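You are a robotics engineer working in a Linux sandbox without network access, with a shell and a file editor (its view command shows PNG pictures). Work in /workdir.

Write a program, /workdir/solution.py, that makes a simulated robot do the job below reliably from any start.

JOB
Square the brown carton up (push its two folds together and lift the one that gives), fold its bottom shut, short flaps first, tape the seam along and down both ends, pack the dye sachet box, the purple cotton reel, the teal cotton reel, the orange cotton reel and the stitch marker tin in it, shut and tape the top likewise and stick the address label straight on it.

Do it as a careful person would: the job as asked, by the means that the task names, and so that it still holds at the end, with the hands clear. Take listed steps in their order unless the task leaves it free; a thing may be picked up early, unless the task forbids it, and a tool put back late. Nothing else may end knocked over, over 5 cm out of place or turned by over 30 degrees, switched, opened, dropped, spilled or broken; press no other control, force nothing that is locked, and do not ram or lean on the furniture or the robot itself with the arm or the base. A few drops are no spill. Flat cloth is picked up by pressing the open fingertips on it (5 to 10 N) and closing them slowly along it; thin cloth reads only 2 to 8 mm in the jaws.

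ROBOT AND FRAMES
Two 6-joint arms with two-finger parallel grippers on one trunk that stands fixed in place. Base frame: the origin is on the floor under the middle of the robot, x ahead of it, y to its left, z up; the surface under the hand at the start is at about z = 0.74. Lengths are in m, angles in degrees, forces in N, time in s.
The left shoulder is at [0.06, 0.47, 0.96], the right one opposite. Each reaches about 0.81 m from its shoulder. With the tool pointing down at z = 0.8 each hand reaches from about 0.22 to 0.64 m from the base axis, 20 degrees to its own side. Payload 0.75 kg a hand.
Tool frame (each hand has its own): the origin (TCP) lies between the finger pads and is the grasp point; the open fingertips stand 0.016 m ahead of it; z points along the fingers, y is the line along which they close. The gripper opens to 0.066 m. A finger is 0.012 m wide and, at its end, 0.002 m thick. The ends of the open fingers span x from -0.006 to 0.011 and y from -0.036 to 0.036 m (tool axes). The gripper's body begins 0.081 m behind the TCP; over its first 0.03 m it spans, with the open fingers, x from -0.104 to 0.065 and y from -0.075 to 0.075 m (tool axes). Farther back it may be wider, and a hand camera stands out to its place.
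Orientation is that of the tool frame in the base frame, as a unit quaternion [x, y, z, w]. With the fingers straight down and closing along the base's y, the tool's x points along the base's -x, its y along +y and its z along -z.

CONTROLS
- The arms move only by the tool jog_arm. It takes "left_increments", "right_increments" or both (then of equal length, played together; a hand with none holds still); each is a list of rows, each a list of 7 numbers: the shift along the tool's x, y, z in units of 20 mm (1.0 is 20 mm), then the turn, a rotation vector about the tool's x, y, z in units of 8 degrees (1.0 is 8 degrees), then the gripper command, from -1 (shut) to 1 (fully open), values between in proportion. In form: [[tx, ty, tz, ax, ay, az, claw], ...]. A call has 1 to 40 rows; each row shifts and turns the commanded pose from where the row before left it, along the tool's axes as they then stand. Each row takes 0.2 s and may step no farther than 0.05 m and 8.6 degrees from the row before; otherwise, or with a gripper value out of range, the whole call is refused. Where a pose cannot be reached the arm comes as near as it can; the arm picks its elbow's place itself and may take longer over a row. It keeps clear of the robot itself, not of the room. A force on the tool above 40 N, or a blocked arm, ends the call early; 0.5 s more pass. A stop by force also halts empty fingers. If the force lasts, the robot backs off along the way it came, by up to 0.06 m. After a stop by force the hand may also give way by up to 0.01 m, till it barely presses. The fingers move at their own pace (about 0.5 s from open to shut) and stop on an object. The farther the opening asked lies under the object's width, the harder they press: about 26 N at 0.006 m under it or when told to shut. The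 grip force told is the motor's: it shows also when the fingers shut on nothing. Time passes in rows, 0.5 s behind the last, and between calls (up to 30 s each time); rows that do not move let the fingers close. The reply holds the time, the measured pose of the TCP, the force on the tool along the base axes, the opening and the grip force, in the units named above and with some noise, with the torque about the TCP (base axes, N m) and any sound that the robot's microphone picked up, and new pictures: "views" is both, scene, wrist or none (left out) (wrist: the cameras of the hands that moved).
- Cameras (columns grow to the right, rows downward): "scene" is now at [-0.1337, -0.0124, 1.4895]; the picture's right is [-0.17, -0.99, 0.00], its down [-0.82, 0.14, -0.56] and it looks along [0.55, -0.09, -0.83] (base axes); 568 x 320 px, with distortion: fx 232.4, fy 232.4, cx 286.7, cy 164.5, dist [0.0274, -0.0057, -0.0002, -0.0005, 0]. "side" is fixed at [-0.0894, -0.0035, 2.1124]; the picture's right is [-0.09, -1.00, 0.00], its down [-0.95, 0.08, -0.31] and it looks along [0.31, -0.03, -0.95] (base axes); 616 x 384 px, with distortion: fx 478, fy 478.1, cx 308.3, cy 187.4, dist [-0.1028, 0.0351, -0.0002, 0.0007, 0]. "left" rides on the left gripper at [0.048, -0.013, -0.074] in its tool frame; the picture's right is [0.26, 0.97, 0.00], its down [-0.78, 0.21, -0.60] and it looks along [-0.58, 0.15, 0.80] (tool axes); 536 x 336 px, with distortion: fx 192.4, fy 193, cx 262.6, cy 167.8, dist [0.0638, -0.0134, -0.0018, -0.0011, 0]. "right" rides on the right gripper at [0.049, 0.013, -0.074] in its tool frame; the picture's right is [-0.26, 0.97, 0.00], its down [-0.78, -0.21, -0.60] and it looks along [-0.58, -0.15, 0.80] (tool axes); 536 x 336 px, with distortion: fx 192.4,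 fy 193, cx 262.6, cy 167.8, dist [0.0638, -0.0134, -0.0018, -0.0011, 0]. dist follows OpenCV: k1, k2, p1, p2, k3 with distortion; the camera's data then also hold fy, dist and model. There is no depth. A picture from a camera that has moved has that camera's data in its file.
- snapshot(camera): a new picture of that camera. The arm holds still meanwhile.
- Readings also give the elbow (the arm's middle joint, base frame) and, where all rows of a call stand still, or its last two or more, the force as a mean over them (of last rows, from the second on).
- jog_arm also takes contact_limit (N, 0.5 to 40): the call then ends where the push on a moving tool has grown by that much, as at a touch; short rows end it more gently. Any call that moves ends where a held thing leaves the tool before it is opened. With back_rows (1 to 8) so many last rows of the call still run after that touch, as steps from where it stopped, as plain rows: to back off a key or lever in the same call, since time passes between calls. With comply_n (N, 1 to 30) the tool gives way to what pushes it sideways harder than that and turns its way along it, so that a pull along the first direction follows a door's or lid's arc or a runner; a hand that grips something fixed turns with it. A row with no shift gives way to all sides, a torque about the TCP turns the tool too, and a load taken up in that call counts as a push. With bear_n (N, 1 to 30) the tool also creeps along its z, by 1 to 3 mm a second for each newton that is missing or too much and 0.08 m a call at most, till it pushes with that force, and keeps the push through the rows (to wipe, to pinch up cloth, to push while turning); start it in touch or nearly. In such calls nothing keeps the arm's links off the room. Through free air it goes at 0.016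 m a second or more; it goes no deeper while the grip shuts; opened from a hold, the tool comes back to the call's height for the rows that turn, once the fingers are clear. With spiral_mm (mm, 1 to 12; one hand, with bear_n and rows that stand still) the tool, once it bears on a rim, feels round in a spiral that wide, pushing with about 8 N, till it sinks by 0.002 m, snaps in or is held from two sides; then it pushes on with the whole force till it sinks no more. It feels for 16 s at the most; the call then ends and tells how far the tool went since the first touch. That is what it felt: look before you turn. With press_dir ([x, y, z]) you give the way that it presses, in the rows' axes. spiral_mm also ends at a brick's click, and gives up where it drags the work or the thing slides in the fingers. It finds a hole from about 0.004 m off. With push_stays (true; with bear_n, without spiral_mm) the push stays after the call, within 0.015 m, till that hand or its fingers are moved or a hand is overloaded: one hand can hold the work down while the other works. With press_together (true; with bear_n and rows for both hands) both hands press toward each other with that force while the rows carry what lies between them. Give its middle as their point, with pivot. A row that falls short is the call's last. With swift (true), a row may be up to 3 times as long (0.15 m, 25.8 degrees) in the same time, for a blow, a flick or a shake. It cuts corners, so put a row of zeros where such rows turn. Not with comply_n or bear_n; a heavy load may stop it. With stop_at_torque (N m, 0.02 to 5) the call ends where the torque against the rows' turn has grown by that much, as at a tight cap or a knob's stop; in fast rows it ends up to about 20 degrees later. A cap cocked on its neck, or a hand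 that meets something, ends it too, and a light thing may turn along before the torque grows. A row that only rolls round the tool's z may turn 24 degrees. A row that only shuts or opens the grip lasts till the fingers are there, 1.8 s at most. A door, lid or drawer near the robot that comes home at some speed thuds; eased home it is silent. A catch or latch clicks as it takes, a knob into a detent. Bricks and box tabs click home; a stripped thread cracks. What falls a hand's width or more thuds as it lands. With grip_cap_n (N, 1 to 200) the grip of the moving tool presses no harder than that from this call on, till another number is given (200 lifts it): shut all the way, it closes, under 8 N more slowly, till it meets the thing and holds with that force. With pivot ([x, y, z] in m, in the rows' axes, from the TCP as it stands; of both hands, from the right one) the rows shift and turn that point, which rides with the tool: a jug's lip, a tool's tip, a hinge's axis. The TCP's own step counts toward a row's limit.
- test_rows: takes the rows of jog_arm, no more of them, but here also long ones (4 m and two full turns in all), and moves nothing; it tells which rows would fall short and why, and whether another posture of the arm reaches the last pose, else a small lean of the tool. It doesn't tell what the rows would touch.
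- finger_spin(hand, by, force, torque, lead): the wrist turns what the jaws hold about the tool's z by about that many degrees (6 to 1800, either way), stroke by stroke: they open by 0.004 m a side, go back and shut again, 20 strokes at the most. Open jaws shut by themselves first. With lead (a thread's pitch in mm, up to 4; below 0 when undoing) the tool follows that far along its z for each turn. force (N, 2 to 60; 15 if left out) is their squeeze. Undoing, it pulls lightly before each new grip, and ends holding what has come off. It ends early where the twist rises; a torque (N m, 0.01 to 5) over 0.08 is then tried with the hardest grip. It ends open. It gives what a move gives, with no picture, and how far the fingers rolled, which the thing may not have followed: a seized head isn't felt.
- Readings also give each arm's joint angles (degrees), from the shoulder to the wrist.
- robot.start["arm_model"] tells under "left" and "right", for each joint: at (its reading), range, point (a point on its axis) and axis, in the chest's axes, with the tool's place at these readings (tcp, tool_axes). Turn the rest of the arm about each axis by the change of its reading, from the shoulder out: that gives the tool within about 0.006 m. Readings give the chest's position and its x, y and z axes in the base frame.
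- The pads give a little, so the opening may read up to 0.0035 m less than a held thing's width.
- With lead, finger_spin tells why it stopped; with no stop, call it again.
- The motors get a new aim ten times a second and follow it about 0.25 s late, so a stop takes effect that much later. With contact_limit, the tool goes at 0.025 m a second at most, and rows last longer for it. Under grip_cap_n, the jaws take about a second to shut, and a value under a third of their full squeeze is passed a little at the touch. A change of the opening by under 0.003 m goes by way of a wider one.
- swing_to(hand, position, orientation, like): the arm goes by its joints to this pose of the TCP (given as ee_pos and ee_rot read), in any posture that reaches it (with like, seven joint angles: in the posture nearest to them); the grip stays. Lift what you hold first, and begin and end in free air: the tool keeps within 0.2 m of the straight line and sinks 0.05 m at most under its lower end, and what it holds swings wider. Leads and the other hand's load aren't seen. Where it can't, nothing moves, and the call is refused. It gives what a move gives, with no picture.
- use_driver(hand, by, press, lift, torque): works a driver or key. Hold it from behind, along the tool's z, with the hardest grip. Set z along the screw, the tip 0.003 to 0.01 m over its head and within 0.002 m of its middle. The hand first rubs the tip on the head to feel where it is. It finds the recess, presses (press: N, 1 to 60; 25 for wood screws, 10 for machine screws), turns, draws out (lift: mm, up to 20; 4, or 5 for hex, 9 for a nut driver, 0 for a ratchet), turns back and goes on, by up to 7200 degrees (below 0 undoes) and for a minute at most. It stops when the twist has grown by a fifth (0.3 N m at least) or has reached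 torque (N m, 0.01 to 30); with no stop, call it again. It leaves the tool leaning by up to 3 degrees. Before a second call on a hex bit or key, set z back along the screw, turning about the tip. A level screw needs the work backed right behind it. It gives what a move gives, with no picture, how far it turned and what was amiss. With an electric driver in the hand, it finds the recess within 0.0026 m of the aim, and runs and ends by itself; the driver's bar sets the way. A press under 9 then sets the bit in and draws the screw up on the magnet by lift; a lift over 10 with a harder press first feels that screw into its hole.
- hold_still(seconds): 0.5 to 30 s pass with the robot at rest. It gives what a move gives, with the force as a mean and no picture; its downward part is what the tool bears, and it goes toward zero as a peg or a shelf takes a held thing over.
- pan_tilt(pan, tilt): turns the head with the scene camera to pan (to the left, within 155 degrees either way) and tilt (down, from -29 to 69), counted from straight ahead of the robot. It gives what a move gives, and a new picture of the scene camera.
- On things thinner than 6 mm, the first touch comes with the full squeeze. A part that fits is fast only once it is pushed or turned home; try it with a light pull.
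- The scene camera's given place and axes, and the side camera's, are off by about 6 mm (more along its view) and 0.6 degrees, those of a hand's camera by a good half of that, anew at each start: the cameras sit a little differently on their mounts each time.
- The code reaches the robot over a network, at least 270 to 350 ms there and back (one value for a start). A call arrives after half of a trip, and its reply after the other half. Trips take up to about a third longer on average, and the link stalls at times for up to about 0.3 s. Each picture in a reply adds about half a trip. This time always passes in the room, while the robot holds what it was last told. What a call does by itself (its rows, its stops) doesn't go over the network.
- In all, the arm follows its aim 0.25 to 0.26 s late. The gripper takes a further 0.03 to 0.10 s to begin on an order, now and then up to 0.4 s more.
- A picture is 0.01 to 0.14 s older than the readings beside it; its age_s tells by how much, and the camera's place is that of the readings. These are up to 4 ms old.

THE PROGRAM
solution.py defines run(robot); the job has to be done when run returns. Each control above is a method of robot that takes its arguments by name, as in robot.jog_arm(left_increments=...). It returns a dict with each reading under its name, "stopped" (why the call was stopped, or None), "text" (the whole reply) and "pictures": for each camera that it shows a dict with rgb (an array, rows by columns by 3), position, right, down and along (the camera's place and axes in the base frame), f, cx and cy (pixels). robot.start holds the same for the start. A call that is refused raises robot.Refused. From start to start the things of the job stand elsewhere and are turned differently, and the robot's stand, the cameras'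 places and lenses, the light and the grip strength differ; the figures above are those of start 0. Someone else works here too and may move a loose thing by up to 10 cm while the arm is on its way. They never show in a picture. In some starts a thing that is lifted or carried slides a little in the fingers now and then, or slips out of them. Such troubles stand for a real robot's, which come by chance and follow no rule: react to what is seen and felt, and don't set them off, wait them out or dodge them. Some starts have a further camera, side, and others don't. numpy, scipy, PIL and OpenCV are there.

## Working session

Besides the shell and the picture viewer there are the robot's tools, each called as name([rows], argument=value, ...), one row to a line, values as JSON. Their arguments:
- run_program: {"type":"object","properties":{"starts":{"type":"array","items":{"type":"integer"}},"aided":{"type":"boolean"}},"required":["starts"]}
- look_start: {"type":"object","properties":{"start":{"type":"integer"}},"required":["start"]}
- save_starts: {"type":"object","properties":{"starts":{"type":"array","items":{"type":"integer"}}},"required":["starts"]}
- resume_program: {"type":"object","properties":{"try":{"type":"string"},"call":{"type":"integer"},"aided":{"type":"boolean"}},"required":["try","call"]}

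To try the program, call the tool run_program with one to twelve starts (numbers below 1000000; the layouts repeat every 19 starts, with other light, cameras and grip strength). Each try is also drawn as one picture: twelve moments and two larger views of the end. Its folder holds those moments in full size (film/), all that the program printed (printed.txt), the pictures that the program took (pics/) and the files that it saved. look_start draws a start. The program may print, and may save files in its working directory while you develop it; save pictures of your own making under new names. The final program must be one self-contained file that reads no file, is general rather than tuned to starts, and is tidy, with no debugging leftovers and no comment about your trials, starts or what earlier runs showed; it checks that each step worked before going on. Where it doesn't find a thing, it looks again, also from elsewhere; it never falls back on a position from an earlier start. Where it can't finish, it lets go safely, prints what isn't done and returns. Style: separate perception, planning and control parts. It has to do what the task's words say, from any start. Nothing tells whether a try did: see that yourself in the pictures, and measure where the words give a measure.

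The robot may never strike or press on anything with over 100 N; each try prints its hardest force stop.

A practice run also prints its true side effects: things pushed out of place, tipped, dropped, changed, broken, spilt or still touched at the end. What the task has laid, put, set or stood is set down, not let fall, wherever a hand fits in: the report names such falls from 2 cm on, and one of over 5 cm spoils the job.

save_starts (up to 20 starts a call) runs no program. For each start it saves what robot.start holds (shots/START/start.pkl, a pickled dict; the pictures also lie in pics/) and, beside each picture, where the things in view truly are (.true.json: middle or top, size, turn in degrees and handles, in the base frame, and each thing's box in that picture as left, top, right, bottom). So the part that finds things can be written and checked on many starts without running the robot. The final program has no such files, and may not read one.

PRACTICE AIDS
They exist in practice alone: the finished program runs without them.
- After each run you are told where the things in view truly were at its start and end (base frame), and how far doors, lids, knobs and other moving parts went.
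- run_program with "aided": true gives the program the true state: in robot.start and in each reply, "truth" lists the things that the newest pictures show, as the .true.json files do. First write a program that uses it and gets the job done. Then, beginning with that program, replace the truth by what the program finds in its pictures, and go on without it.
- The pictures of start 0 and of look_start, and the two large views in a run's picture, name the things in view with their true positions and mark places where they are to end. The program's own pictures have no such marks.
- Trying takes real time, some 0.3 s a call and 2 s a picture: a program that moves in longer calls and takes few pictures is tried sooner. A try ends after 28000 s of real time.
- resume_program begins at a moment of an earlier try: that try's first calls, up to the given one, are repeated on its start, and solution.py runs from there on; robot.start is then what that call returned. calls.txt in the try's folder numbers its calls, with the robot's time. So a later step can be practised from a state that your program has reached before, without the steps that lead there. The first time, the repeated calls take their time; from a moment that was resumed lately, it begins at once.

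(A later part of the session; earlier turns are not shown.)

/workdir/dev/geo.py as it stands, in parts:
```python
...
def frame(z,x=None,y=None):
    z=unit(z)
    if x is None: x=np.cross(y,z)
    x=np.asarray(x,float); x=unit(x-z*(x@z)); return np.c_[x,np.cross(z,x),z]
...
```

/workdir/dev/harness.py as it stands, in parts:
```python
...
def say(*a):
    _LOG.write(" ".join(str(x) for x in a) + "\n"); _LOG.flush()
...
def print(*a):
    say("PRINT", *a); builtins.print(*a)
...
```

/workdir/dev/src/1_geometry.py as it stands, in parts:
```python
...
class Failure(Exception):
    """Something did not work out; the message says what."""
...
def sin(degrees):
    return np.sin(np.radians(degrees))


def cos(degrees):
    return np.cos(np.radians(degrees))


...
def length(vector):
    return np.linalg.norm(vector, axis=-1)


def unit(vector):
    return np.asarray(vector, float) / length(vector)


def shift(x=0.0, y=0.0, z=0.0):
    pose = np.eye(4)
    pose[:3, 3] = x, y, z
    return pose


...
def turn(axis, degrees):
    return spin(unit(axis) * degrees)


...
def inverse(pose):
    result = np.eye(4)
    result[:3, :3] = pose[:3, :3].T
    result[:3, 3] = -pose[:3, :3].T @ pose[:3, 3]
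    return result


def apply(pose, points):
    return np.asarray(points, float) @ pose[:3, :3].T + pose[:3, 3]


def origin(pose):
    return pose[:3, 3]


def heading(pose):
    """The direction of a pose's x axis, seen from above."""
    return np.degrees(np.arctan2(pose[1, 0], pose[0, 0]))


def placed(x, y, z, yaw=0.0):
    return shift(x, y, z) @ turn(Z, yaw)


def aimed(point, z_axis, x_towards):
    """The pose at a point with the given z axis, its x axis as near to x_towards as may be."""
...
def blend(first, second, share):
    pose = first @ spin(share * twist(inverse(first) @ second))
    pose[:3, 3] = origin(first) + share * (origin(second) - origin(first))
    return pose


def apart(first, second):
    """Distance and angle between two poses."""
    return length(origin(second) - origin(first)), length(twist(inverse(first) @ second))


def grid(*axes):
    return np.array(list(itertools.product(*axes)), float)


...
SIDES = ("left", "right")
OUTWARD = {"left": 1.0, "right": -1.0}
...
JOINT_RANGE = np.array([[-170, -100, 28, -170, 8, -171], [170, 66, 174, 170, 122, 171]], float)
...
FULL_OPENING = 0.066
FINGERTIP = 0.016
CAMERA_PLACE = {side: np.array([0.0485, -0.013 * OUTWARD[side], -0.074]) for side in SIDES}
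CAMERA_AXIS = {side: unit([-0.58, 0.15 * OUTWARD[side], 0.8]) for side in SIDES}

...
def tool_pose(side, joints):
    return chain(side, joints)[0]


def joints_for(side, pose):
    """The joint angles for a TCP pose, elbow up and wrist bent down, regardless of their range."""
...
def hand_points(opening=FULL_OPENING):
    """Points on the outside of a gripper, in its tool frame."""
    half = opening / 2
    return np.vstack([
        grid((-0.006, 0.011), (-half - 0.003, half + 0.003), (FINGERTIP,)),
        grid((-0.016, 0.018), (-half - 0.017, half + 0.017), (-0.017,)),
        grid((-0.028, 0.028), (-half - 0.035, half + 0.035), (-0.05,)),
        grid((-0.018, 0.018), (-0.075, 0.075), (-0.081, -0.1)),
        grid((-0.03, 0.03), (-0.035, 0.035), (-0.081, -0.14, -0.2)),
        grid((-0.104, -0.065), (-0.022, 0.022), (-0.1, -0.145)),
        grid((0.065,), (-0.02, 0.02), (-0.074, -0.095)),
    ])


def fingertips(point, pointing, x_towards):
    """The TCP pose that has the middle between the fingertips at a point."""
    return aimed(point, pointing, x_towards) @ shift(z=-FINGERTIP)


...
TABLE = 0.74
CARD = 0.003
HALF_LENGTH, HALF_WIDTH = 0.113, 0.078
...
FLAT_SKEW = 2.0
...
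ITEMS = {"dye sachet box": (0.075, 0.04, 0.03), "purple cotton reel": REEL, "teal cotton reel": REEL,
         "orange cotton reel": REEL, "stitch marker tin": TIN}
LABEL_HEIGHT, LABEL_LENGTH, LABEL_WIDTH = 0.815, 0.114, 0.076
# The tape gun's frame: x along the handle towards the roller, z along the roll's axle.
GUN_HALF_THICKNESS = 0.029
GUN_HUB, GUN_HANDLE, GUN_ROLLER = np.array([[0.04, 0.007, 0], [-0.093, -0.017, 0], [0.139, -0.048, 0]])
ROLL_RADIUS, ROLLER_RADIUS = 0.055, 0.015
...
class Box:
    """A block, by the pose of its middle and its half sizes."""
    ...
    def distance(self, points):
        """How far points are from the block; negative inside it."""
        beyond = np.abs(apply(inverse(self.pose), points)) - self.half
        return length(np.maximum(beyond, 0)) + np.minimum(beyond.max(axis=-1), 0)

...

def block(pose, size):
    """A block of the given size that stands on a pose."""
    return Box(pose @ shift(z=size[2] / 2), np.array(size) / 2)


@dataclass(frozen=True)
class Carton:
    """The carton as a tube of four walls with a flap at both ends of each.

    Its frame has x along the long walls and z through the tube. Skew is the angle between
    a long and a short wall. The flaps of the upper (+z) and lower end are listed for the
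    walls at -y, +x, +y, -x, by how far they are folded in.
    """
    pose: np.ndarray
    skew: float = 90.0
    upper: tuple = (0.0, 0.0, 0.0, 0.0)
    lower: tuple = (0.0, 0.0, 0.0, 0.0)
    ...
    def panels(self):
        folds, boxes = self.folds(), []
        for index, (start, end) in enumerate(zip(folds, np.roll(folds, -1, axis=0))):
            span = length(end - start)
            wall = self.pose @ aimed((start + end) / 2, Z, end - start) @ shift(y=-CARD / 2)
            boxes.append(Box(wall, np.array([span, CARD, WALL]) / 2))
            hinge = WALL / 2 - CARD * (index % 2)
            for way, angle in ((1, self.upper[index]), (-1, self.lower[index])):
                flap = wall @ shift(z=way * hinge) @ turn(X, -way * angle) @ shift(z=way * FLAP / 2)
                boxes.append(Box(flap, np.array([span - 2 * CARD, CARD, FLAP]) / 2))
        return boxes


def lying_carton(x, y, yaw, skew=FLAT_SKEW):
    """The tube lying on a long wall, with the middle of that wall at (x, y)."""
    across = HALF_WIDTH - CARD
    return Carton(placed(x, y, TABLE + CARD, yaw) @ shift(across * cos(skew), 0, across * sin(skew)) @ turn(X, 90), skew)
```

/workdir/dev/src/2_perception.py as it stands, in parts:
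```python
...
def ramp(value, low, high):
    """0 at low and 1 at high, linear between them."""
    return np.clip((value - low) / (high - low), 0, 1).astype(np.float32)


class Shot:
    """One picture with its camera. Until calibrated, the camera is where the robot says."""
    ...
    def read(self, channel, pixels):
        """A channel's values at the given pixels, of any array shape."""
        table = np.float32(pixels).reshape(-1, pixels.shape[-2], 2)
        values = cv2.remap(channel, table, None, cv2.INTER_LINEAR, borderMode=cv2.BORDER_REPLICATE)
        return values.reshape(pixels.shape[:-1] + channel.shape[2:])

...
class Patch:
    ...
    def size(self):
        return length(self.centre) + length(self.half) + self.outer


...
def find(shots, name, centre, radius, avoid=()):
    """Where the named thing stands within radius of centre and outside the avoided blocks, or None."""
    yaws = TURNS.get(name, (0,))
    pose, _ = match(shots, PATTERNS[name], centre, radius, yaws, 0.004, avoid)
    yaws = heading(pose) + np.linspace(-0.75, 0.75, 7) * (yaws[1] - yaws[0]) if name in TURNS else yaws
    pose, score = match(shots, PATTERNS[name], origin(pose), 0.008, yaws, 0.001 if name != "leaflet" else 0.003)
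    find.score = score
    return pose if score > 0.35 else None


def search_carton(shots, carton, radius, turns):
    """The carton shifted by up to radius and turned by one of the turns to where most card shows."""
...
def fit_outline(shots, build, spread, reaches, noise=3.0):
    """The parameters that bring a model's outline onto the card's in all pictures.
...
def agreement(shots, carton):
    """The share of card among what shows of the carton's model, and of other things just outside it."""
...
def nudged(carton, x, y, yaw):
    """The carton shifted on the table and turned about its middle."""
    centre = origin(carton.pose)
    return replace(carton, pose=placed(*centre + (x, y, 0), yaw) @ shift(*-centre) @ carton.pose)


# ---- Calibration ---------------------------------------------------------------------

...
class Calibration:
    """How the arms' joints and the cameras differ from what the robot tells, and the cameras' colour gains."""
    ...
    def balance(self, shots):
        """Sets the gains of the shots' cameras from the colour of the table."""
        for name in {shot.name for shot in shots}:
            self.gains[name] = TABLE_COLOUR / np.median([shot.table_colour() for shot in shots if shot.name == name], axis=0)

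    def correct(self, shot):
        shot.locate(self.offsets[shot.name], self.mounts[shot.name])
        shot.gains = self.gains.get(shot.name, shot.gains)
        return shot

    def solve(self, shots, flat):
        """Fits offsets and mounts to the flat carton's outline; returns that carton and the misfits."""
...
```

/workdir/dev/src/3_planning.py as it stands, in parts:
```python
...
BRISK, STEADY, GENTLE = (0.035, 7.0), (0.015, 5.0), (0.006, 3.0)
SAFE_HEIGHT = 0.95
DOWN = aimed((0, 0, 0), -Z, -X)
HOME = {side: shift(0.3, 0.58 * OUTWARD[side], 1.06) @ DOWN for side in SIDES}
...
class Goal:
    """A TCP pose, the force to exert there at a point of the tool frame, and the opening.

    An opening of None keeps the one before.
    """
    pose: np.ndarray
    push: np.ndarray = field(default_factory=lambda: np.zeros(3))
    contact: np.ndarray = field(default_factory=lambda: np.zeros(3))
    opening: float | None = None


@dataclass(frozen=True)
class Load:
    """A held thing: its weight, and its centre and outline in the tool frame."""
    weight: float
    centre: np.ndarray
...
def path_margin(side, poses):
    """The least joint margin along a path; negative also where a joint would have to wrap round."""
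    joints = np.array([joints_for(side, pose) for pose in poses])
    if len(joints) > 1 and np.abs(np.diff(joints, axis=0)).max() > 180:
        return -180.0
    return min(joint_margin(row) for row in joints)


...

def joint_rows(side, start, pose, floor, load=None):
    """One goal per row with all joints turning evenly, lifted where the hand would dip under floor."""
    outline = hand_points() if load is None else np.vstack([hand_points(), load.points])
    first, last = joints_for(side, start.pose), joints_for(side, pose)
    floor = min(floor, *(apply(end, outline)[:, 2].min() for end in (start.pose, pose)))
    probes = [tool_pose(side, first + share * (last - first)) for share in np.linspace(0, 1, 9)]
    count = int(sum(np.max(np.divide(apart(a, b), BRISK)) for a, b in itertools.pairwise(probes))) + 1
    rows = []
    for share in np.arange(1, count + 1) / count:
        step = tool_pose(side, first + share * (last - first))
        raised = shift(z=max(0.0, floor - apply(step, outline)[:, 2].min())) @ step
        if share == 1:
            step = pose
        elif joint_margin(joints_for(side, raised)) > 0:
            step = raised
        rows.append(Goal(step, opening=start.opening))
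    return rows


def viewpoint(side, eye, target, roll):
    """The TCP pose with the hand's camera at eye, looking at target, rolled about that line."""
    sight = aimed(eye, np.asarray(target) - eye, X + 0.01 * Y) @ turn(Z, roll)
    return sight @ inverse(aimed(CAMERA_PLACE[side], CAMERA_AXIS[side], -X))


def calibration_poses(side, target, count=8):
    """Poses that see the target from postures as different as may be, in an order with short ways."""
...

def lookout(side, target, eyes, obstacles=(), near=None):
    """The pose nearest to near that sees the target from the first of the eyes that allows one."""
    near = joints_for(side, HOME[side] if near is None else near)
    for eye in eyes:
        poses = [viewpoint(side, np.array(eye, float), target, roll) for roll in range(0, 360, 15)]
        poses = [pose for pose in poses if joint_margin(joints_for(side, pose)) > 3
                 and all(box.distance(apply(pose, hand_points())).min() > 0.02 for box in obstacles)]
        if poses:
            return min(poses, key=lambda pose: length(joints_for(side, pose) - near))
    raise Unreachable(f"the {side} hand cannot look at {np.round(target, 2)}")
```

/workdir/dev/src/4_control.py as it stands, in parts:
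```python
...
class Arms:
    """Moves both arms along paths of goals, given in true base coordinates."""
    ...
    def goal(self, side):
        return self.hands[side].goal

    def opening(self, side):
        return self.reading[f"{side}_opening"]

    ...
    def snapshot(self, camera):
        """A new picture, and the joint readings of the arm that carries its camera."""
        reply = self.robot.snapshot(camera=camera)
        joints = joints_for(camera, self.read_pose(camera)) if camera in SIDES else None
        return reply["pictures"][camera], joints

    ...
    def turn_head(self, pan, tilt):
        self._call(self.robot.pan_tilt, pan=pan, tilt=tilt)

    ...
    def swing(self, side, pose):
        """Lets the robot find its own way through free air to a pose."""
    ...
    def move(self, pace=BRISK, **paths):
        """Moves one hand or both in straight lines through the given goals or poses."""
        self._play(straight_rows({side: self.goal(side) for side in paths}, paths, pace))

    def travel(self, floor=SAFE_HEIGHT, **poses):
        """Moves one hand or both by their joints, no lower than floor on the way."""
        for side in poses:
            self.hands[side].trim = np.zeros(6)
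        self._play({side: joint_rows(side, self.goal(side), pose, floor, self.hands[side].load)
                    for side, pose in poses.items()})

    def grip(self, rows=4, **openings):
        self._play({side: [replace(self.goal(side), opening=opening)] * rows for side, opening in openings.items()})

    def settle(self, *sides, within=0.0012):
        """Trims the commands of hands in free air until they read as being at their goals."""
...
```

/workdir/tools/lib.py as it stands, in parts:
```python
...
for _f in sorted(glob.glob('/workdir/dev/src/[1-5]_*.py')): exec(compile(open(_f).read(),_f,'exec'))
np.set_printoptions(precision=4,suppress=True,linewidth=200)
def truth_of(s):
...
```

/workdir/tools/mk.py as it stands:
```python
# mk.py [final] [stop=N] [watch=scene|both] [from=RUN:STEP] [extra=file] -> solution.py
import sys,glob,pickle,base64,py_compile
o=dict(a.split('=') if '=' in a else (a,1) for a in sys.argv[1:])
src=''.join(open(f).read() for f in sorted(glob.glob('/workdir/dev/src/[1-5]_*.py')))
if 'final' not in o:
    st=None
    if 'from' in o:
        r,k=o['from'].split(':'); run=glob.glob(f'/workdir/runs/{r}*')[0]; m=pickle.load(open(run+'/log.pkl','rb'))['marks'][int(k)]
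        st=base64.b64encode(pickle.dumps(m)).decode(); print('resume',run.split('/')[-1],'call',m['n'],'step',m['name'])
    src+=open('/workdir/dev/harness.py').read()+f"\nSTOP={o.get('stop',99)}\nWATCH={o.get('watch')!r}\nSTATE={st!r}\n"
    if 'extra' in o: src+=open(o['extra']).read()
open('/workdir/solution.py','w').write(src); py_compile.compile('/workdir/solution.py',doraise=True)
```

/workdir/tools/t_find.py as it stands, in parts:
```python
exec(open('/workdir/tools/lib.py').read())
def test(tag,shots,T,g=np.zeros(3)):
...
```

View /workdir/view/a.png

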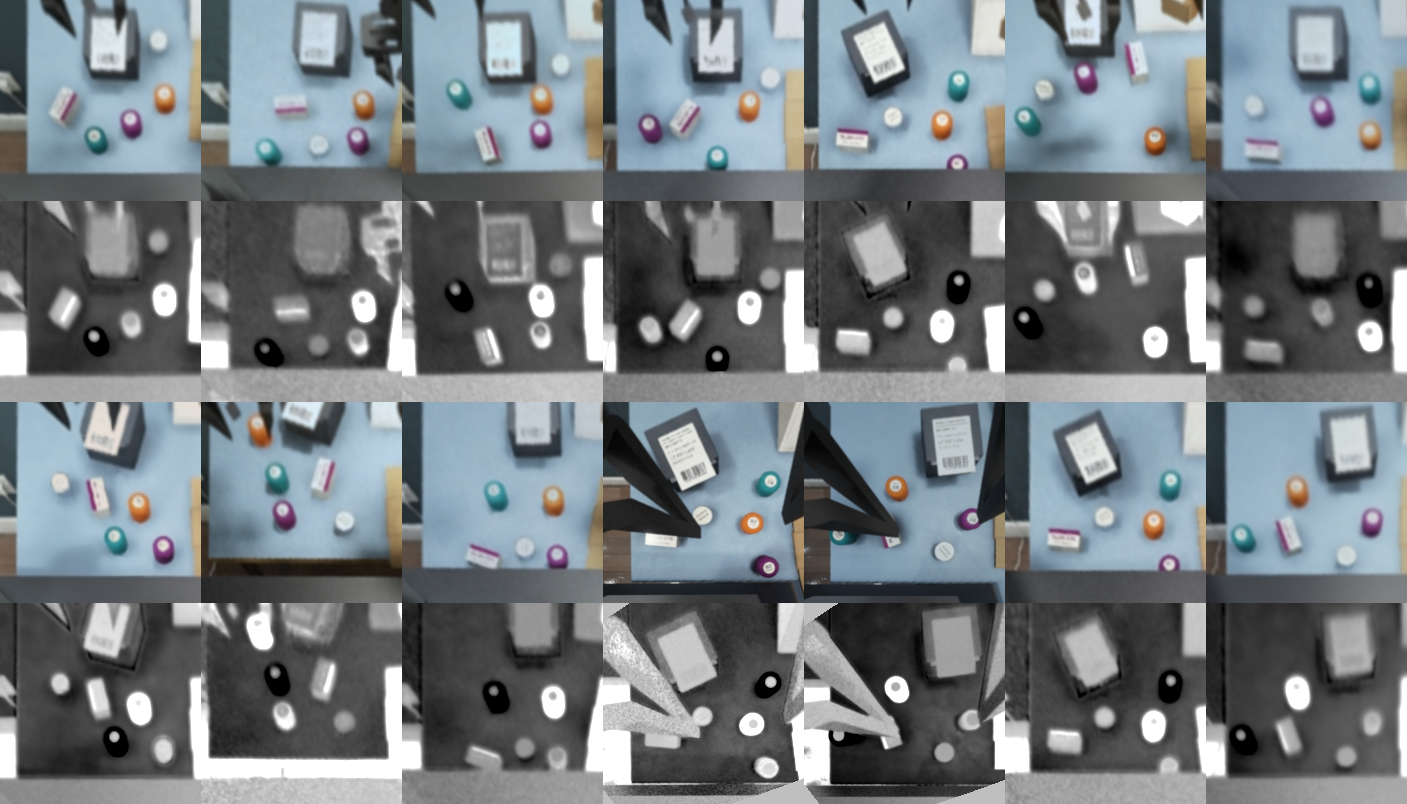

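```bash
cd /workdir && python3 - <<'E'
import re
p='dev/src/1_geometry.py'; s=open(p).read()
s=s.replace('''FINGERTIP = 0.016
''','''FINGERTIP = 0.016
FINGER_EDGES = np.array([[-0.006, 0, FINGERTIP], [0.011, 0, FINGERTIP]])
''')
s=s.replace('''def block(pose, size):
    """A block of the given size that stands on a pose."""
    return Box(pose @ shift(z=size[2] / 2), np.array(size) / 2)
''','''def block(pose, size):
    """A block of the given size that stands on a pose."""
    return Box(pose @ shift(z=size[2] / 2), np.array(size) / 2)


BASE_PLATE = block(shift(0, 0, 0.755), (0.354, 1.4, 0.078))


def bulk(name, place):
    """The room that a thing takes at its place on the table."""
    if name == "leaflet":
        return block(place @ turn(Y, 20) @ shift(0.1), (0.2, 0.42, 0.285))
    if name == "address label":
        return block(place @ shift(0.014), (0.145, 0.12, LABEL_HEIGHT - TABLE))
    return block(place, ITEMS.get(name, GUN_SIZE))
''')
s=s.replace('''GUN_HALF_THICKNESS = 0.029
''','''GUN_SIZE = (0.31, 0.125, 0.058)
''')
s=s.replace('''        return boxes


def lying_carton(x, y, yaw, skew=FLAT_SKEW):
    """The tube lying on a long wall, with the middle of that wall at (x, y)."""
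    across = HALF_WIDTH - CARD
    return Carton(placed(x, y, TABLE + CARD, yaw) @ shift(across * cos(skew), 0, across * sin(skew)) @ turn(X, 90), skew)
''','''        return boxes

    def corners(self):
        return np.vstack([panel.corners() for panel in self.panels()])

    def bulk(self):
        corners = apply(inverse(self.pose), self.corners())
        low, high = corners.min(axis=0), corners.max(axis=0)
        return Box(self.pose @ shift(*(low + high) / 2), (high - low) / 2)

    def resting(self):
        """Raised or lowered so that it touches the table."""
        return replace(self, pose=shift(z=TABLE - self.corners()[:, 2].min()) @ self.pose)

    def bed(self):
        """For the lying tube, the level frame on the table under the middle of its lowest wall."""
        return placed(*apply(self.pose, self.folds()[:2].mean(axis=0))[:2], TABLE, heading(self.pose))


SHUT = (90.0,) * 4


def lying_carton(bed, skew=FLAT_SKEW):
    across = HALF_WIDTH - CARD
    return Carton(bed @ shift(across * cos(skew), 0, CARD + across * sin(skew)) @ turn(X, 90), skew)


def standing_carton(place, lower=(0.0,) * 4):
    return Carton(place, lower=lower).resting()
''')
open(p,'w').write(s)

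p='dev/src/2_perception.py'; s=open(p).read()
s=s.replace("    find.score = score\n","")
s=s.replace('''# ---- Calibration ----''','''def locate_carton(shots, expected, flaps):
    """The carton as the pictures show it, or None; its upper flaps may be off by about flaps degrees."""
    spread = np.array([0.015, 0.015, 5, 6] + [flaps] * 4)

    def varied(start, values):
        moved = nudged(start, *values[:3])
        return replace(moved, skew=start.skew + values[3], upper=tuple(start.upper + values[4:])).resting()

    for radius, turns in ((0.02, range(-8, 9, 4)), (0.16, range(-40, 41, 5))):
        start = search_carton(shots, expected, radius, turns)
        values, _ = fit_outline(shots, lambda values: varied(start, values).panels(), spread, (16, 10, 6, 3))
        carton = varied(start, values)
        if min(agreement(shots, carton)) > 0.9:
            return carton
    return None


# ---- Calibration ----''')
open(p,'w').write(s)

p='dev/src/3_planning.py'; s=open(p).read()
a=s.index('def joint_rows'); b=s.index('def viewpoint')
s=s[:a]+'''def clearance(points, obstacles):
    return min(box.distance(points).min() for box in obstacles)


def joint_rows(side, start, pose, obstacles, load=None):
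    """One goal per row with all joints turning evenly, lifted where the hand would come near an obstacle."""
    outline = hand_points() if load is None else np.vstack([hand_points(), load.points])
    margins = [min(0.04, *(box.distance(apply(end, outline)).min() for end in (start.pose, pose))) - 1e-6 for box in obstacles]
    first, last = joints_for(side, start.pose), joints_for(side, pose)
    probes = [tool_pose(side, first + share * (last - first)) for share in np.linspace(0, 1, 9)]
    count = int(sum(np.max(np.divide(apart(a, b), BRISK)) for a, b in itertools.pairwise(probes))) + 1
    steps = [tool_pose(side, first + share * (last - first)) for share in np.arange(1, count) / count]
    lifts = []
    for step in steps:
        points, lift = apply(step, outline), 0.0
        while any(box.distance(points + lift * Z).min() < margin for box, margin in zip(obstacles, margins)):
            lift += 0.01
        lifts.append(lift)
    rows = []
    for index, step in enumerate(steps):
        lift = max(lift - 0.025 * abs(other - index) for other, lift in enumerate(lifts))
        joints = np.clip(joints_for(side, shift(z=lift) @ step), *JOINT_RANGE + [[0.01], [-0.01]])
        rows.append(Goal(tool_pose(side, joints), opening=start.opening))
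    return rows + [Goal(pose, opening=start.opening)]


'''+s[b:]
s=s.replace("SAFE_HEIGHT = 0.95\n","")
s=s.replace('''    opening: float | None = None

''','''    opening: float | None = None

    def within(self, frame):
        """The goal in the base frame, if it is given in this frame."""
        return replace(self, pose=frame @ self.pose, push=frame[:3, :3] @ self.push)

''',1)
s=s.replace('''                 and all(box.distance(apply(pose, hand_points())).min() > 0.02 for box in obstacles)]''','''                 and clearance(apply(pose, hand_points()), obstacles) > 0.02]''').replace("def lookout(side, target, eyes, obstacles=(), near=None)","def lookout(side, target, eyes, obstacles, near=None)")
s+='''

# ---- Handling the carton with both hands ---------------------------------------------
# The left hand works at the carton's -x end, the right one at its +x end.

def both(goal_at, stages):
    """A path for each hand: goal_at(end, *stage) for all stages, where end is -1 or 1."""
    return {side: [goal_at(-OUTWARD[side], *stage) for stage in stages] for side in SIDES}


def between(first, second, count):
    return [blend(first, second, share) for share in np.arange(1, count + 1) / count]


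def edge_goal(point, inward, tilt, push):
    """The open fingertips side by side on a point, tilted from straight down towards inward."""
    edge = FINGER_EDGES[int(tilt > 90)]
    point = point - Z * (edge - FINGER_EDGES[0])[0]
    pose = aimed(point, sin(tilt) * inward - cos(tilt) * Z, -cos(tilt) * inward - sin(tilt) * Z) @ shift(*-edge)
    return Goal(pose, push, edge, FULL_OPENING)


def fold_goals(bed, stages):
    """Holds the two outer folds of the lying tube.

    A stage gives the skew, how far the lower long wall is raised about the fold that stays on the
    table, the tilts of the two hands, their squeeze, and how far they stay out from and above the folds.
    """
    def goal_at(end, skew, raised, tilts, force, gap=0.0, lift=0.0):
        pivot = np.array([HALF_LENGTH - CARD, 0, 0.002])
        folds = {-1: pivot + 2 * (HALF_LENGTH - CARD) * (sin(raised) * Z - cos(raised) * X),
                 1: pivot + 2 * (HALF_WIDTH - CARD) * (sin(skew - raised) * Z + cos(skew - raised) * X)}
        inward, tilt = unit(folds[-end] - folds[end]), tilts[int(end > 0)]
        point = folds[end] + end * gap * X + (lift + 0.005 * ramp(tilt, 45, 85)) * Z
        weight = 1.5 * Z * (end < 0 and raised == 0 and force > 0)
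        return edge_goal(point, -end * X, tilt, force * inward - weight).within(bed)
    return both(goal_at, stages)


# Card springs back, so the tube is opened well beyond square before it is let go.
FOLD_APPROACH = [(0, 0, (14, 14), 0, 0.015, 0.06), (0, 0, (14, 14), 0, 0.015, 0.004)]
FOLD_PRISE = [(1, 0, (14, 14), 0), (1, 0, (14, 14), 12), (10, 0, (14, 14), 12), (10, 0, (14, 14), 18),
              (20, 0, (14, 14), 14), (35, 0, (20, 20), 9)]
FOLD_OVERBEND = [(50, 0, (30, 30), 6), (75, 8, (50, 40), 4), (100, 26, (75, 55), 3), (130, 43, (90, 70), 3),
                 (115, 24, (75, 60), 2), (98, 4, (52, 50), 1), (85, 0, (48, 45), 0, 0.012, 0.008)]
FOLD_LEAVE = [(85, 0, (48, 45), 0, 0.03, 0.06)]


def wall_goals(stages):
    """Presses the open fingertips on the middles of both short walls.

    A stage gives the frame in the tube's middle, the hands' tilt in it, their squeeze and their gap.
    """
    def goal_at(end, frame, tilt, force, gap=0.0):
        return edge_goal(end * (HALF_LENGTH + gap) * X + 0.0085 * Z, -end * X, tilt, -end * force * X).within(frame)
    return both(goal_at, stages)


WALL_SQUEEZE = 7.0


def turning_over(start, goal, tilts, roll):
    """Takes the tube by its short walls, rolls it in the air and sets it down.

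    Start and goal are the frames of the grip, with the hands' tilts in them. Returns the stages
    of four parts: approach, squeeze and lift, roll and set down, let go.
    """
    aloft = placed(0.34, goal[1, 3], 0.97, heading(goal))
    aloft[:3, :3] = goal[:3, :3]
    unrolled = aloft @ turn(X, roll)
    lifted = shift(z=0.05) @ start
    approach = [(lifted, tilts[0], 0, 0.03), (start, tilts[0], 0, 0.015)]
    squeeze = [(start, tilts[0], 0), (start, tilts[0], WALL_SQUEEZE), (shift(z=0.02) @ start, tilts[0], WALL_SQUEEZE)]
    rising = between(shift(z=0.06) @ start, unrolled, 8)
    carry = [(frame, tilt, WALL_SQUEEZE) for frame, tilt in zip(rising, np.linspace(tilts[0], 90, 8))]
    carry += [(unrolled @ turn(X, -angle), 90, WALL_SQUEEZE) for angle in np.linspace(0, roll, 7)[1:]]
    carry += [(shift(z=height) @ goal, tilts[1], WALL_SQUEEZE) for height in (0.07, 0.015)]
    release = [(goal, tilts[1], WALL_SQUEEZE), (goal, tilts[1], 0), (goal, tilts[1], 0, 0.03),
               (shift(z=0.06) @ goal, tilts[1], 0, 0.045)]
    return approach, squeeze, carry, release


def standing_up(lying, standing):
    return turning_over(lying.pose @ turn(X, -90), standing.pose @ turn(X, -90), (65, 90), 90)


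PINCH_OPENING = 0.058


def short_flap_goals(stages):
    """Straddles both short walls from above.

    A stage gives the rim's frame, how far the middle between the fingertips is inside of and above
    the flap's hinge, and the opening.
    """
    def goal_at(end, rim, inside, height, opening):
        point = (end * (HALF_LENGTH - CARD - inside), 0.01, height)
        return Goal(fingertips(point, sin(10) * Y - cos(10) * Z, -Y), opening=opening).within(rim)
    return both(goal_at, stages)


def short_flap_fold(rim):
    """The inner fingers sweep the flaps in and down; pinched flat to the walls, they stay folded.

    Returns the stages of the approach, the sweep and the pinch.
    """
    sweep = [(-0.03, 0.04), (0, 0.04), (0.02, 0.034), (0.034, 0.018), (0.04, -0.002), (0.032, -0.027)]
    return ([(rim, -0.075, height, PINCH_OPENING) for height in (0.09, 0.04)],
            [(rim, inside - PINCH_OPENING / 2, height, PINCH_OPENING) for inside, height in sweep],
            [(rim, 0.002, -0.027, opening) for opening in (0.05, 0.04, 0.03, 0.02, 0.01, 0, 0, 0)])


def short_flap_carry(rim, goal):
    """Returns the stages that carry the pinched carton to another rim frame, and that let it go there."""
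    lifted = [shift(z=0.015) @ frame for frame in [rim] + between(rim, goal, 10)]
    return ([(frame, 0.002, -0.027, 0) for frame in lifted + [goal]],
            [(goal, 0.002, -0.027, opening) for opening in (0.033, 0.05, 0.05)] + [(goal, 0.002, 0.035, 0.05),
                                                                                   (goal, -0.05, 0.1, 0.05)])


def long_flap_goals(rim, stages):
    """Pushes both long flaps with the open fingertips: the left hand the one at +y.

    A stage gives the flaps' angle, the share of the force that creasing takes, and how far the
    fingertips stay off the flaps and beyond their usual place on them.
    """
    def goal_at(end, angle, share, gap=0.0, beyond=0.0):
        inward, radius = end * Y, 0.057 + beyond
        along, normal = cos(angle) * Z + sin(angle) * inward, cos(angle) * inward - sin(angle) * Z
        force = share * 0.008 * min(angle, 8 + 0.39 * angle) / radius
        point = -(HALF_WIDTH - CARD / 2) * inward - CARD / 2 * Z + radius * along - (CARD / 2 + gap) * normal
        pose = fingertips(point - 0.006 * normal, sin(50) * inward - cos(50) * Z, -inward)
        return Goal(pose, force * normal, FINGERTIP * Z, FULL_OPENING).within(rim)
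    return both(goal_at, stages)


def long_flap_fold(start):
    """The stages of the approach to flaps that stand at the start angle, of the fold, and of the way back."""
    return ([(start, 0, 0.04, 0.05), (start, 0, 0.02)],
            [(angle, 1) for angle in np.linspace(start, 90, 14).clip(0.0 + start)],
            [(angle, max(0, angle - 45) / 40) for angle in range(83, 20, -10)] + [(20, 0, 0.05, 0.04)])
'''
open(p,'w').write(s)

p='dev/src/4_control.py'; s=open(p).read()
s=s.replace('''    def travel(self, floor=SAFE_HEIGHT, **poses):
        """Moves one hand or both by their joints, no lower than floor on the way."""''','''    def travel(self, obstacles, **poses):
        """Moves one hand or both by their joints, over the obstacles."""''').replace("pose, floor, self.hands[side].load)","pose, obstacles, self.hands[side].load)")
open(p,'w').write(s)
E
cat > dev/src/5_job.py <<'E'


# ======================================================================================
# The job
# ======================================================================================

HEAD = (-10.0, 52.0)
UNSEEN = [block(shift(0.4, 0, TABLE), (1.0, 2.0, 0.14))]
LOW_THINGS = block(shift(0.4, 0, TABLE), (1.0, 2.0, 0.05))


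class Job:
    def __init__(self, robot):
        self.arms = Arms(robot)
        self.calibration = Calibration()
        self.carton = None
        self.places = {}
        self.pack_place = placed(0.29, -0.03, TABLE, -88)
        self.tape_place = placed(0.33, -0.08, TABLE, -35)

    # ---- Looking

    def look(self, camera):
        return self.calibration.correct(Shot(camera, *self.arms.snapshot(camera)))

    def obstacles(self, *without):
        things = [bulk(name, place) for name, place in self.places.items() if name not in without]
        return things + [BASE_PLATE] + ([] if "carton" in without else [self.carton.bulk()])

    def travel(self, **poses):
        self.arms.travel(self.obstacles() + [LOW_THINGS], **poses)

    def approach(self, paths, pace=STEADY):
        """Takes both hands to the beginning of their paths and along them."""
        self.travel(**{side: path[0].pose for side, path in paths.items()})
        self.arms.move(pace, **paths)
        self.arms.settle(*paths)

    def observe_carton(self, flaps=10.0):
        """Looks at the carton with all three cameras and updates its model."""
        middle = origin(self.carton.pose)
        for back in (0.06, -0.02):
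            eyes = {side: [(middle[0] - back, middle[1] + out * OUTWARD[side], middle[2] + up)
                           for out, up in ((0.2, 0.22), (0.26, 0.24), (0.34, 0.26))] for side in SIDES}
            self.travel(**{side: lookout(side, middle, eyes[side], self.obstacles(), self.arms.goal(side).pose) for side in SIDES})
            carton = locate_carton([self.look(camera) for camera in SIDES + ("scene",)], self.carton, flaps)
            if carton is not None:
                say("   carton", origin(carton.pose), round(heading(carton.pose), 1), round(carton.skew, 1), np.round(carton.upper))  #DEV
                self.carton = carton
                return
        raise Failure("the carton is not to be seen as it should be")

    def survey(self):
        arms = self.arms
        for side in SIDES:
            arms.swing(side, HOME[side])
        arms.grip(rows=1, left=FULL_OPENING, right=FULL_OPENING)
        arms.turn_head(*HEAD)
        shots = [self.look("scene")]
        self.calibration.balance(shots)
        flat = search_carton([self.calibration.correct(shots[0])], lying_carton(placed(0.35, -0.1, TABLE, -90)), 0.25, range(-40, 41, 4))
        middle, views = origin(flat.pose), {}
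        for side in SIDES:
            beside = np.array([0.38, middle[1] + 0.37 * OUTWARD[side], TABLE])
            poses = calibration_poses(side, middle + 0.04 * OUTWARD[side] * Y)
            for pose in poses + [lookout(side, beside, [beside + (-0.1, 0, 0.32)], UNSEEN)]:
                arms.travel(UNSEEN, **{side: pose})
                shots.append(self.look(side))
            views[side] = [shots[0], shots[-1]]
            arms.travel(UNSEEN, **{side: HOME[side]})
        self.calibration.balance(shots)
        self.carton, misfits = self.calibration.solve(shots, flat)
        for side in SIDES:
            arms.hands[side].offsets = self.calibration.offsets[side]
        y = origin(self.carton.bed())[1]
        for name in ("leaflet", "address label", "tape gun", *sorted(ITEMS, key=lambda name: "reel" not in name)):
            centre, radius = {"leaflet": ((0.55, y - 0.07), 0.15), "tape gun": ((0.42, y - 0.42), 0.2)}.get(name, ((0.38, y + 0.32), 0.3))
            place = find(views["right" if name == "tape gun" else "left"], name, centre, radius, [grown(box, 0.012) for box in self.obstacles()])
            say("   ", name, None if place is None else (origin(place)[:2], round(heading(place))))  #DEV
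            if place is not None:
                self.places[name] = place

    # ---- The carton

    def fingertip_gap(self):
        left, right = (apply(self.arms.pose(side), self.arms.goal(side).contact) for side in SIDES)
        wanted = [apply(self.arms.goal(side).pose, self.arms.goal(side).contact) for side in SIDES]
        gap = length(right - left) - length(wanted[1] - wanted[0])
        say("   gap", round(gap, 4))  #DEV
        return gap

    def square(self):
        bed = self.carton.bed()
        self.approach(fold_goals(bed, FOLD_APPROACH))
        for stage in FOLD_PRISE:
            self.arms.move(GENTLE, **fold_goals(bed, [stage]))
            self.fingertip_gap()
        for stage in FOLD_OVERBEND:
            self.arms.move((0.008, 3), **fold_goals(bed, [stage]))
            self.fingertip_gap()
        self.arms.move(STEADY, **fold_goals(bed, FOLD_LEAVE))
        self.carton = lying_carton(bed, 82)
        self.observe_carton(flaps=0.1)

    def turn_over(self, stages):
        approach, squeeze, carry, release = map(wall_goals, stages)
        self.approach(approach)
        self.arms.move(GENTLE, **squeeze)
        self.fingertip_gap()
        self.arms.move(STEADY, **carry)
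        self.fingertip_gap()
        self.arms.move(GENTLE, **release)

    def stand_up(self):
        standing = replace(standing_carton(self.pack_place), skew=self.carton.skew)
        self.turn_over(standing_up(self.carton, standing))
        self.carton = standing
        self.observe_carton(flaps=3)

    def fold_short_flaps(self):
        rim = self.carton.rim
        approach, sweep, pinch = map(short_flap_goals, short_flap_fold(rim))
        self.approach(approach)
        self.arms.move((0.01, 3), **sweep)
        self.arms.move(GENTLE, **pinch)
        moved = replace(self.carton, pose=self.tape_place, upper=(self.carton.upper[0], 98, self.carton.upper[2], 98)).resting()
        carry, release = map(short_flap_goals, short_flap_carry(rim, moved.rim))
        self.arms.move((0.01, 3), **carry)
        self.arms.move(STEADY, **release)
        self.carton = moved
        self.observe_carton(flaps=5)

    def fold_long_flaps(self):
        rim = self.carton.rim
        approach, fold, back = (long_flap_goals(rim, stages) for stages in long_flap_fold(min(self.carton.upper[::2])))
        self.approach(approach)
        self.arms.move(GENTLE, **fold)
        self.arms.move(STEADY, **back)
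        self.carton = replace(self.carton, upper=(48, 98, 48, 98))
        self.observe_carton()

    def steps(self):
        return [("survey", self.survey), ("square", self.square), ("stand", self.stand_up), ("short", self.fold_short_flaps),
                ("long", self.fold_long_flaps)]
E
python3 - <<'E'
p='/workdir/dev/src/1_geometry.py'; s=open(p).read()
s=s.replace('''BASE_PLATE = block''','''def grown(box, margin):
    return replace(box, half=box.half + margin)


BASE_PLATE = block''');open(p,'w').write(s)
p='/workdir/tools/mk.py'; s=open(p).read()
s=s.replace("if 'final' not in o:","if 'final' in o: src=''.join(l for l in src.splitlines(True) if '#DEV' not in l)\nelse:");open(p,'w').write(s)
p='/workdir/tools/lib.py'; s=open(p).read()
s=s.replace("np.set_printoptions","say=print\nnp.set_printoptions",1);open(p,'w').write(s)
E
python3 - <<'E'
exec(open('/workdir/tools/lib.py').read())
def rep(tag,P):
    print(tag,*[f"{s[0]} m{path_margin(s,[g.pose for g in P[s]]):.0f} q6 {min(joints_for(s,g.pose)[5] for g in P[s]):.0f}..{max(joints_for(s,g.pose)[5] for g in P[s]):.0f} plate {min(BASE_PLATE.distance(apply(g.pose,hand_points())).min() for g in P[s]):.3f} low {min(apply(g.pose,hand_points())[:,2].min() for g in P[s]):.3f}|" for s in SIDES])
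bed=placed(0.38,-0.15,TABLE,-87); pack=placed(0.29,-0.03,TABLE,-88); tape=placed(0.33,-0.08,TABLE,-35)
rep('fold',fold_goals(bed,FOLD_APPROACH+FOLD_PRISE+FOLD_OVERBEND+FOLD_LEAVE))
st=standing_carton(pack); print(origin(st.pose),origin(st.rim))
for x in standing_up(lying_carton(bed,82),st): rep('stand',wall_goals(x))
for x in short_flap_fold(st.rim)+short_flap_carry(st.rim,standing_carton(tape).rim): rep('short',short_flap_goals(x))
for x in long_flap_fold(0): rep('long',long_flap_goals(standing_carton(tape).rim,x))
E
```

```text
fold l m11 q6 -151..-36 plate 0.116 low 0.733| r m26 q6 -145..-107 plate 0.143 low 0.741|
[ 0.29   -0.03    0.8665] [ 0.29   -0.03    0.9185]
stand l m25 q6 -141..-134 plate 0.117 low 0.799| r m18 q6 -153..-145 plate 0.141 low 0.799|
stand l m23 q6 -139..-136 plate 0.118 low 0.799| r m18 q6 -153..-150 plate 0.140 low 0.799|
stand l m19 q6 -152..-62 plate 0.051 low 0.807| r m22 q6 -149..-59 plate 0.064 low 0.807|
stand l m29 q6 -85..-76 plate 0.044 low 0.792| r m29 q6 -84..-74 plate 0.059 low 0.792|
short l m44 q6 62..63 plate 0.162 low 0.957| r m47 q6 50..52 plate 0.170 low 0.957|
short l m45 q6 64..69 plate 0.121 low 0.890| r m50 q6 53..61 plate 0.128 low 0.890|
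short l m45 q6 69..69 plate 0.121 low 0.890| r m50 q6 61..61 plate 0.128 low 0.890|
short l m26 q6 69..128 plate 0.066 low 0.890| r m42 q6 -14..60 plate 0.135 low 0.890|
short l m18 q6 126..129 plate 0.066 low 0.890| r m35 q6 -19..-14 plate 0.207 low 0.890|
long l m21 q6 -94..-88 plate 0.229 low 0.966| r m2 q6 2..3 plate 0.145 low 0.966|
long l m21 q6 -92..-90 plate 0.162 low 0.916| r m-7 q6 3..156 plate 0.117 low 0.916|
long l m19 q6 -92..-86 plate 0.166 low 0.923| r m-7 q6 2..34 plate 0.123 low 0.923|
```

```bash
cd /workdir && python3 - <<'E'
p='dev/src/1_geometry.py'; s=open(p).read()
s=s.replace("FINGER_EDGES = np.array([[-0.006, 0, FINGERTIP], [0.011, 0, FINGERTIP]])\n","FINGER_WIDTH = 0.012\n")
s=s.replace("grid((-0.006, 0.011), (-half - 0.003","grid((-0.006, 0.006), (-half - 0.003")
open(p,'w').write(s)
p='dev/src/3_planning.py'; s=open(p).read()
s=s.replace('''    edge = FINGER_EDGES[int(tilt > 90)]
    point = point - Z * (edge - FINGER_EDGES[0])[0]
''','''    edge = np.array([FINGER_WIDTH / 2 * (1 if tilt > 90 else -1), 0, FINGERTIP])
    point = point - edge[0] * Z
''')
s=s.replace('''    """The open fingertips side by side on a point, tilted from straight down towards inward."""''','''    """The open fingertips side by side, tilted from straight down towards inward; level, they end on the point."""''')
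s=s.replace("pivot = np.array([HALF_LENGTH - CARD, 0, 0.002])","pivot = np.array([HALF_LENGTH - CARD, 0, CARD])")
s=s.replace('''        point = folds[end] + end * gap * X + (lift + 0.005 * ramp(tilt, 45, 85)) * Z
''','''        point = folds[end] + end * gap * X + (lift + 0.005 * ramp(tilt, 45, 85)) * Z
        point[2] = max(point[2], FINGER_WIDTH * sin(tilt)) - FINGER_WIDTH / 2
''')
s=s.replace("end * (HALF_LENGTH + gap) * X + 0.0085 * Z","end * (HALF_LENGTH + gap) * X")
s=s.replace("[(1, 0, (14, 14), 0), (1, 0, (14, 14), 12)","[(1.3, 0, (14, 14), 0), (1.3, 0, (14, 14), 12)")
s=s.replace("(98, 4, (52, 50), 1), (85, 0, (48, 45), 0, 0.012, 0.008)]","(98, 4, (52, 50), 1), (85, 0, (45, 45), 0, 0.012, 0.01)]").replace("[(85, 0, (48, 45), 0, 0.03, 0.06)]","[(85, 0, (45, 45), 0, 0.03, 0.06)]")
s=s.replace("pose = fingertips(point - 0.006 * normal, sin(50) * inward - cos(50) * Z, -inward)","lean = 48 - 8 * end\n        pose = fingertips(point - 0.004 * normal, sin(lean) * inward - cos(lean) * Z, -inward)")
s=s.replace("np.linspace(start, 90, 14).clip(0.0 + start)","np.linspace(start, 90, 14)").replace("share * 0.008 * min(angle, 8 + 0.39 * angle)","share * 0.008 * np.clip(angle, 0, 8 + 0.39 * abs(angle))")
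open(p,'w').write(s)
E
cat > /tmp/a.py <<'E'
exec(open('/workdir/tools/lib.py').read())
grip=aimed((-0.055,-0.017,-0.008),sin(47)*X-cos(47)*Z,X)
def gp(rim,a,z,g): return rim@aimed((a,0,z),-Y,-Z*cos(g)+X*sin(g))@shift(*-GUN_ROLLER)@grip
def m(P): return min(path_margin(s,[g.pose for g in P[s]]) for s in SIDES)
for yaw in(-25,-35,-45,-55):
  for x,y in((0.33,-0.04),(0.33,-0.09),(0.33,-0.14),(0.37,-0.04),(0.37,-0.09)):
    o=f'{yaw} {x} {y}:'
    for low in((0,0,0,0),SHUT):
        st=standing_carton(placed(x,y,TABLE,yaw),low); rim=st.rim
        o+=f" long {m(long_flap_goals(rim,sum(long_flap_fold(0 if low[0]==0 else -45),[]))):.0f} short {m(short_flap_goals(short_flap_carry(rim,rim)[1])):.0f}"
        T=[gp(rim,*w) for w in((.15,-.04,0),(.128,0,0),(.11,.014,15),(0,.014,25),(-.11,.014,40),(-.128,0,48),(-.128,-.05,48),(-.14,-.05,30))]
        o+=f" tape {path_margin('right',T):.0f} w {np.round(apply(T[-2],[0,0,-0.2]),2)}"
        if low[0]==0:
            up=standing_carton(placed(0.29,-0.03,TABLE,-88),SHUT)
            o+=f" flip {[round(m(wall_goals(sum(turning_over(st.pose@turn(X,180),up.pose,(140,55),r),[])))) for r in(180,-180)]} |"
    print(o)
E
python3 /tmp/a.py
```

```text
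-25 0.33 -0.04: long 11 short 8 tape 39 w [-0.05 -0.    1.12] flip [-180, -180] | long -0 short 26 tape 26 w [-0.05 -0.    1.04]
-25 0.33 -0.09: long 11 short 0 tape 39 w [-0.05 -0.05  1.12] flip [-180, -180] | long 2 short 15 tape 25 w [-0.05 -0.05  1.04]
-25 0.33 -0.14: long 13 short -16 tape 38 w [-0.05 -0.1   1.12] flip [-180, -180] | long 6 short -16 tape 26 w [-0.05 -0.1   1.04]
-25 0.37 -0.04: long 14 short -16 tape 30 w [-0.01 -0.    1.12] flip [-180, -180] | long 4 short 9 tape 29 w [-0.01 -0.    1.04]
-25 0.37 -0.09: long 15 short -16 tape 37 w [-0.01 -0.05  1.12] flip [-180, -180] | long 6 short 9 tape 25 w [-0.01 -0.05  1.04]
-35 0.33 -0.04: long 10 short 24 tape 17 w [-0.04  0.06  1.12] flip [-180, -180] | long -4 short 29 tape 21 w [-0.04  0.06  1.04]
-35 0.33 -0.09: long 7 short 14 tape 36 w [-0.04  0.01  1.12] flip [-180, -180] | long -8 short 19 tape 24 w [-0.04  0.01  1.04]
-35 0.33 -0.14: long -11 short -16 tape 38 w [-0.04 -0.04  1.12] flip [-180, -180] | long -4 short -16 tape 23 w [-0.04 -0.04  1.04]
-35 0.37 -0.04: long 11 short 5 tape 21 w [0.   0.06 1.12] flip [-180, -180] | long -7 short 26 tape 23 w [0.   0.06 1.04]
-35 0.37 -0.09: long -11 short 4 tape 38 w [0.   0.01 1.12] flip [-180, -180] | long -3 short 16 tape 25 w [0.   0.01 1.04]
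-45 0.33 -0.04: long 4 short 28 tape -16 w [-0.02  0.12  1.12] flip [-180, -180] | long 5 short 31 tape -16 w [-0.02  0.12  1.04]
-45 0.33 -0.09: long -16 short 22 tape 12 w [-0.02  0.07  1.12] flip [-180, -180] | long -16 short 22 tape 19 w [-0.02  0.07  1.04]
-45 0.33 -0.14: long -16 short -16 tape 32 w [-0.02  0.02  1.12] flip [-180, -180] | long -16 short 5 tape 23 w [-0.02  0.02  1.04]
-45 0.37 -0.04: long -16 short 23 tape -16 w [0.02 0.12 1.12] flip [-180, -180] | long -16 short 28 tape -16 w [0.02 0.12 1.04]
-45 0.37 -0.09: long -16 short 14 tape 14 w [0.02 0.07 1.12] flip [-180, -180] | long -16 short 19 tape 20 w [0.02 0.07 1.04]
-55 0.33 -0.04: long -16 short 31 tape -16 w [0.02 0.18 1.12] flip [-180, -180] | long -16 short 33 tape -16 w [0.02 0.18 1.04]
-55 0.33 -0.09: long -16 short 26 tape -16 w [0.02 0.13 1.12] flip [-180, -180] | long -16 short 24 tape -16 w [0.02 0.13 1.04]
-55 0.33 -0.14: long -16 short -9 tape 9 w [0.02 0.08 1.12] flip [-180, -180] | long -16 short 13 tape 17 w [0.02 0.08 1.04]
-55 0.37 -0.04: long -16 short 31 tape -16 w [0.06 0.18 1.12] flip [-180, -180] | long -16 short 30 tape -16 w [0.06 0.18 1.04]
-55 0.37 -0.09: long -16 short 20 tape -16 w [0.06 0.13 1.12] flip [-180, -180] | long -16 short 21 tape -16 w [0.06 0.13 1.04]
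```

```bash
cd /workdir && cat > /tmp/a.py <<'E'
exec(open('/workdir/tools/lib.py').read())
st=standing_carton(placed(0.33,-0.06,TABLE,-30)); up=standing_carton(placed(0.29,-0.03,TABLE,-88),SHUT)
P=wall_goals(sum(turning_over(st.pose@turn(X,180),up.pose,(140,55),-180),[]))
for a,b in zip(P['left'],P['right']): print(np.round(joints_for('left',a.pose)).astype(int),np.round(joints_for('right',b.pose)).astype(int),round(BASE_PLATE.distance(apply(a.pose,hand_points())).min(),3))
E
python3 /tmp/a.py
```

```text
[ 87  14 107 -48  46 -93] [ 27  56  32  36 112  65] 0.082
[ 85  20 108 -55  40 -85] [ 29  55  45  34 102  59] 0.036
[ 83  22 106 -54  39 -88] [30 52 50 34 99 59] 0.043
[ 83  22 106 -54  39 -88] [30 52 50 34 99 59] 0.043
[ 83  19 105 -51  41 -92] [ 30  51  48  35 101  60] 0.059
[  80   11  108  -44   38 -107] [29 42 57 36 98 66] 0.103
[ 77   6 118 -61  27 -99] [26 37 67 44 94 66] 0.109
[ 72   2 127 -94  17 -73] [23 33 78 52 89 64] 0.094
[  65    0  133 -160   16  -16] [21 29 89 60 85 61] 0.08
[ 56   2 137 160  28  14] [ 19  25 100  70  81  55] 0.075
[ 47   6 137 141  44  23] [ 18  22 111  81  79  49] 0.086
[ 39  12 134 129  59  26] [ 19  20 120  93  78  40] 0.106
[ 33  20 128 120  72  28] [ 21  19 129 106  80  30] 0.136
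[ 33  20 128 120  72  -2] [ 21  19 129 106  80   0] 0.13
[ 33  20 128 120  72 -32] [ 21  19 129 106  80 -30] 0.13
[ 33  20 128 120  72 -62] [ 21  19 129 106  80 -60] 0.146
[ 33  20 128 120  72 -92] [ 21  19 129 106  80 -90] 0.14
[  33   20  128  120   72 -122] [  21   19  129  106   80 -120] 0.139
[  33   20  128  120   72 -152] [  21   19  129  106   80 -150] 0.141
[  43   15  131  105   37 -139] [  31   12  136   93   46 -139] 0.059
[  43   25  131  118   41 -154] [  31   23  136  103   47 -155] 0.035
[  43   28  131  120   42 -158] [  31   26  135  106   48 -158] 0.031
[  43   28  131  120   42 -158] [  31   26  135  106   48 -158] 0.031
[  39   26  135  118   45 -160] [  26   26  138  102   50 -160] 0.03
[  37   13  138  105   41 -145] [  23   12  140   89   50 -145] 0.051
```

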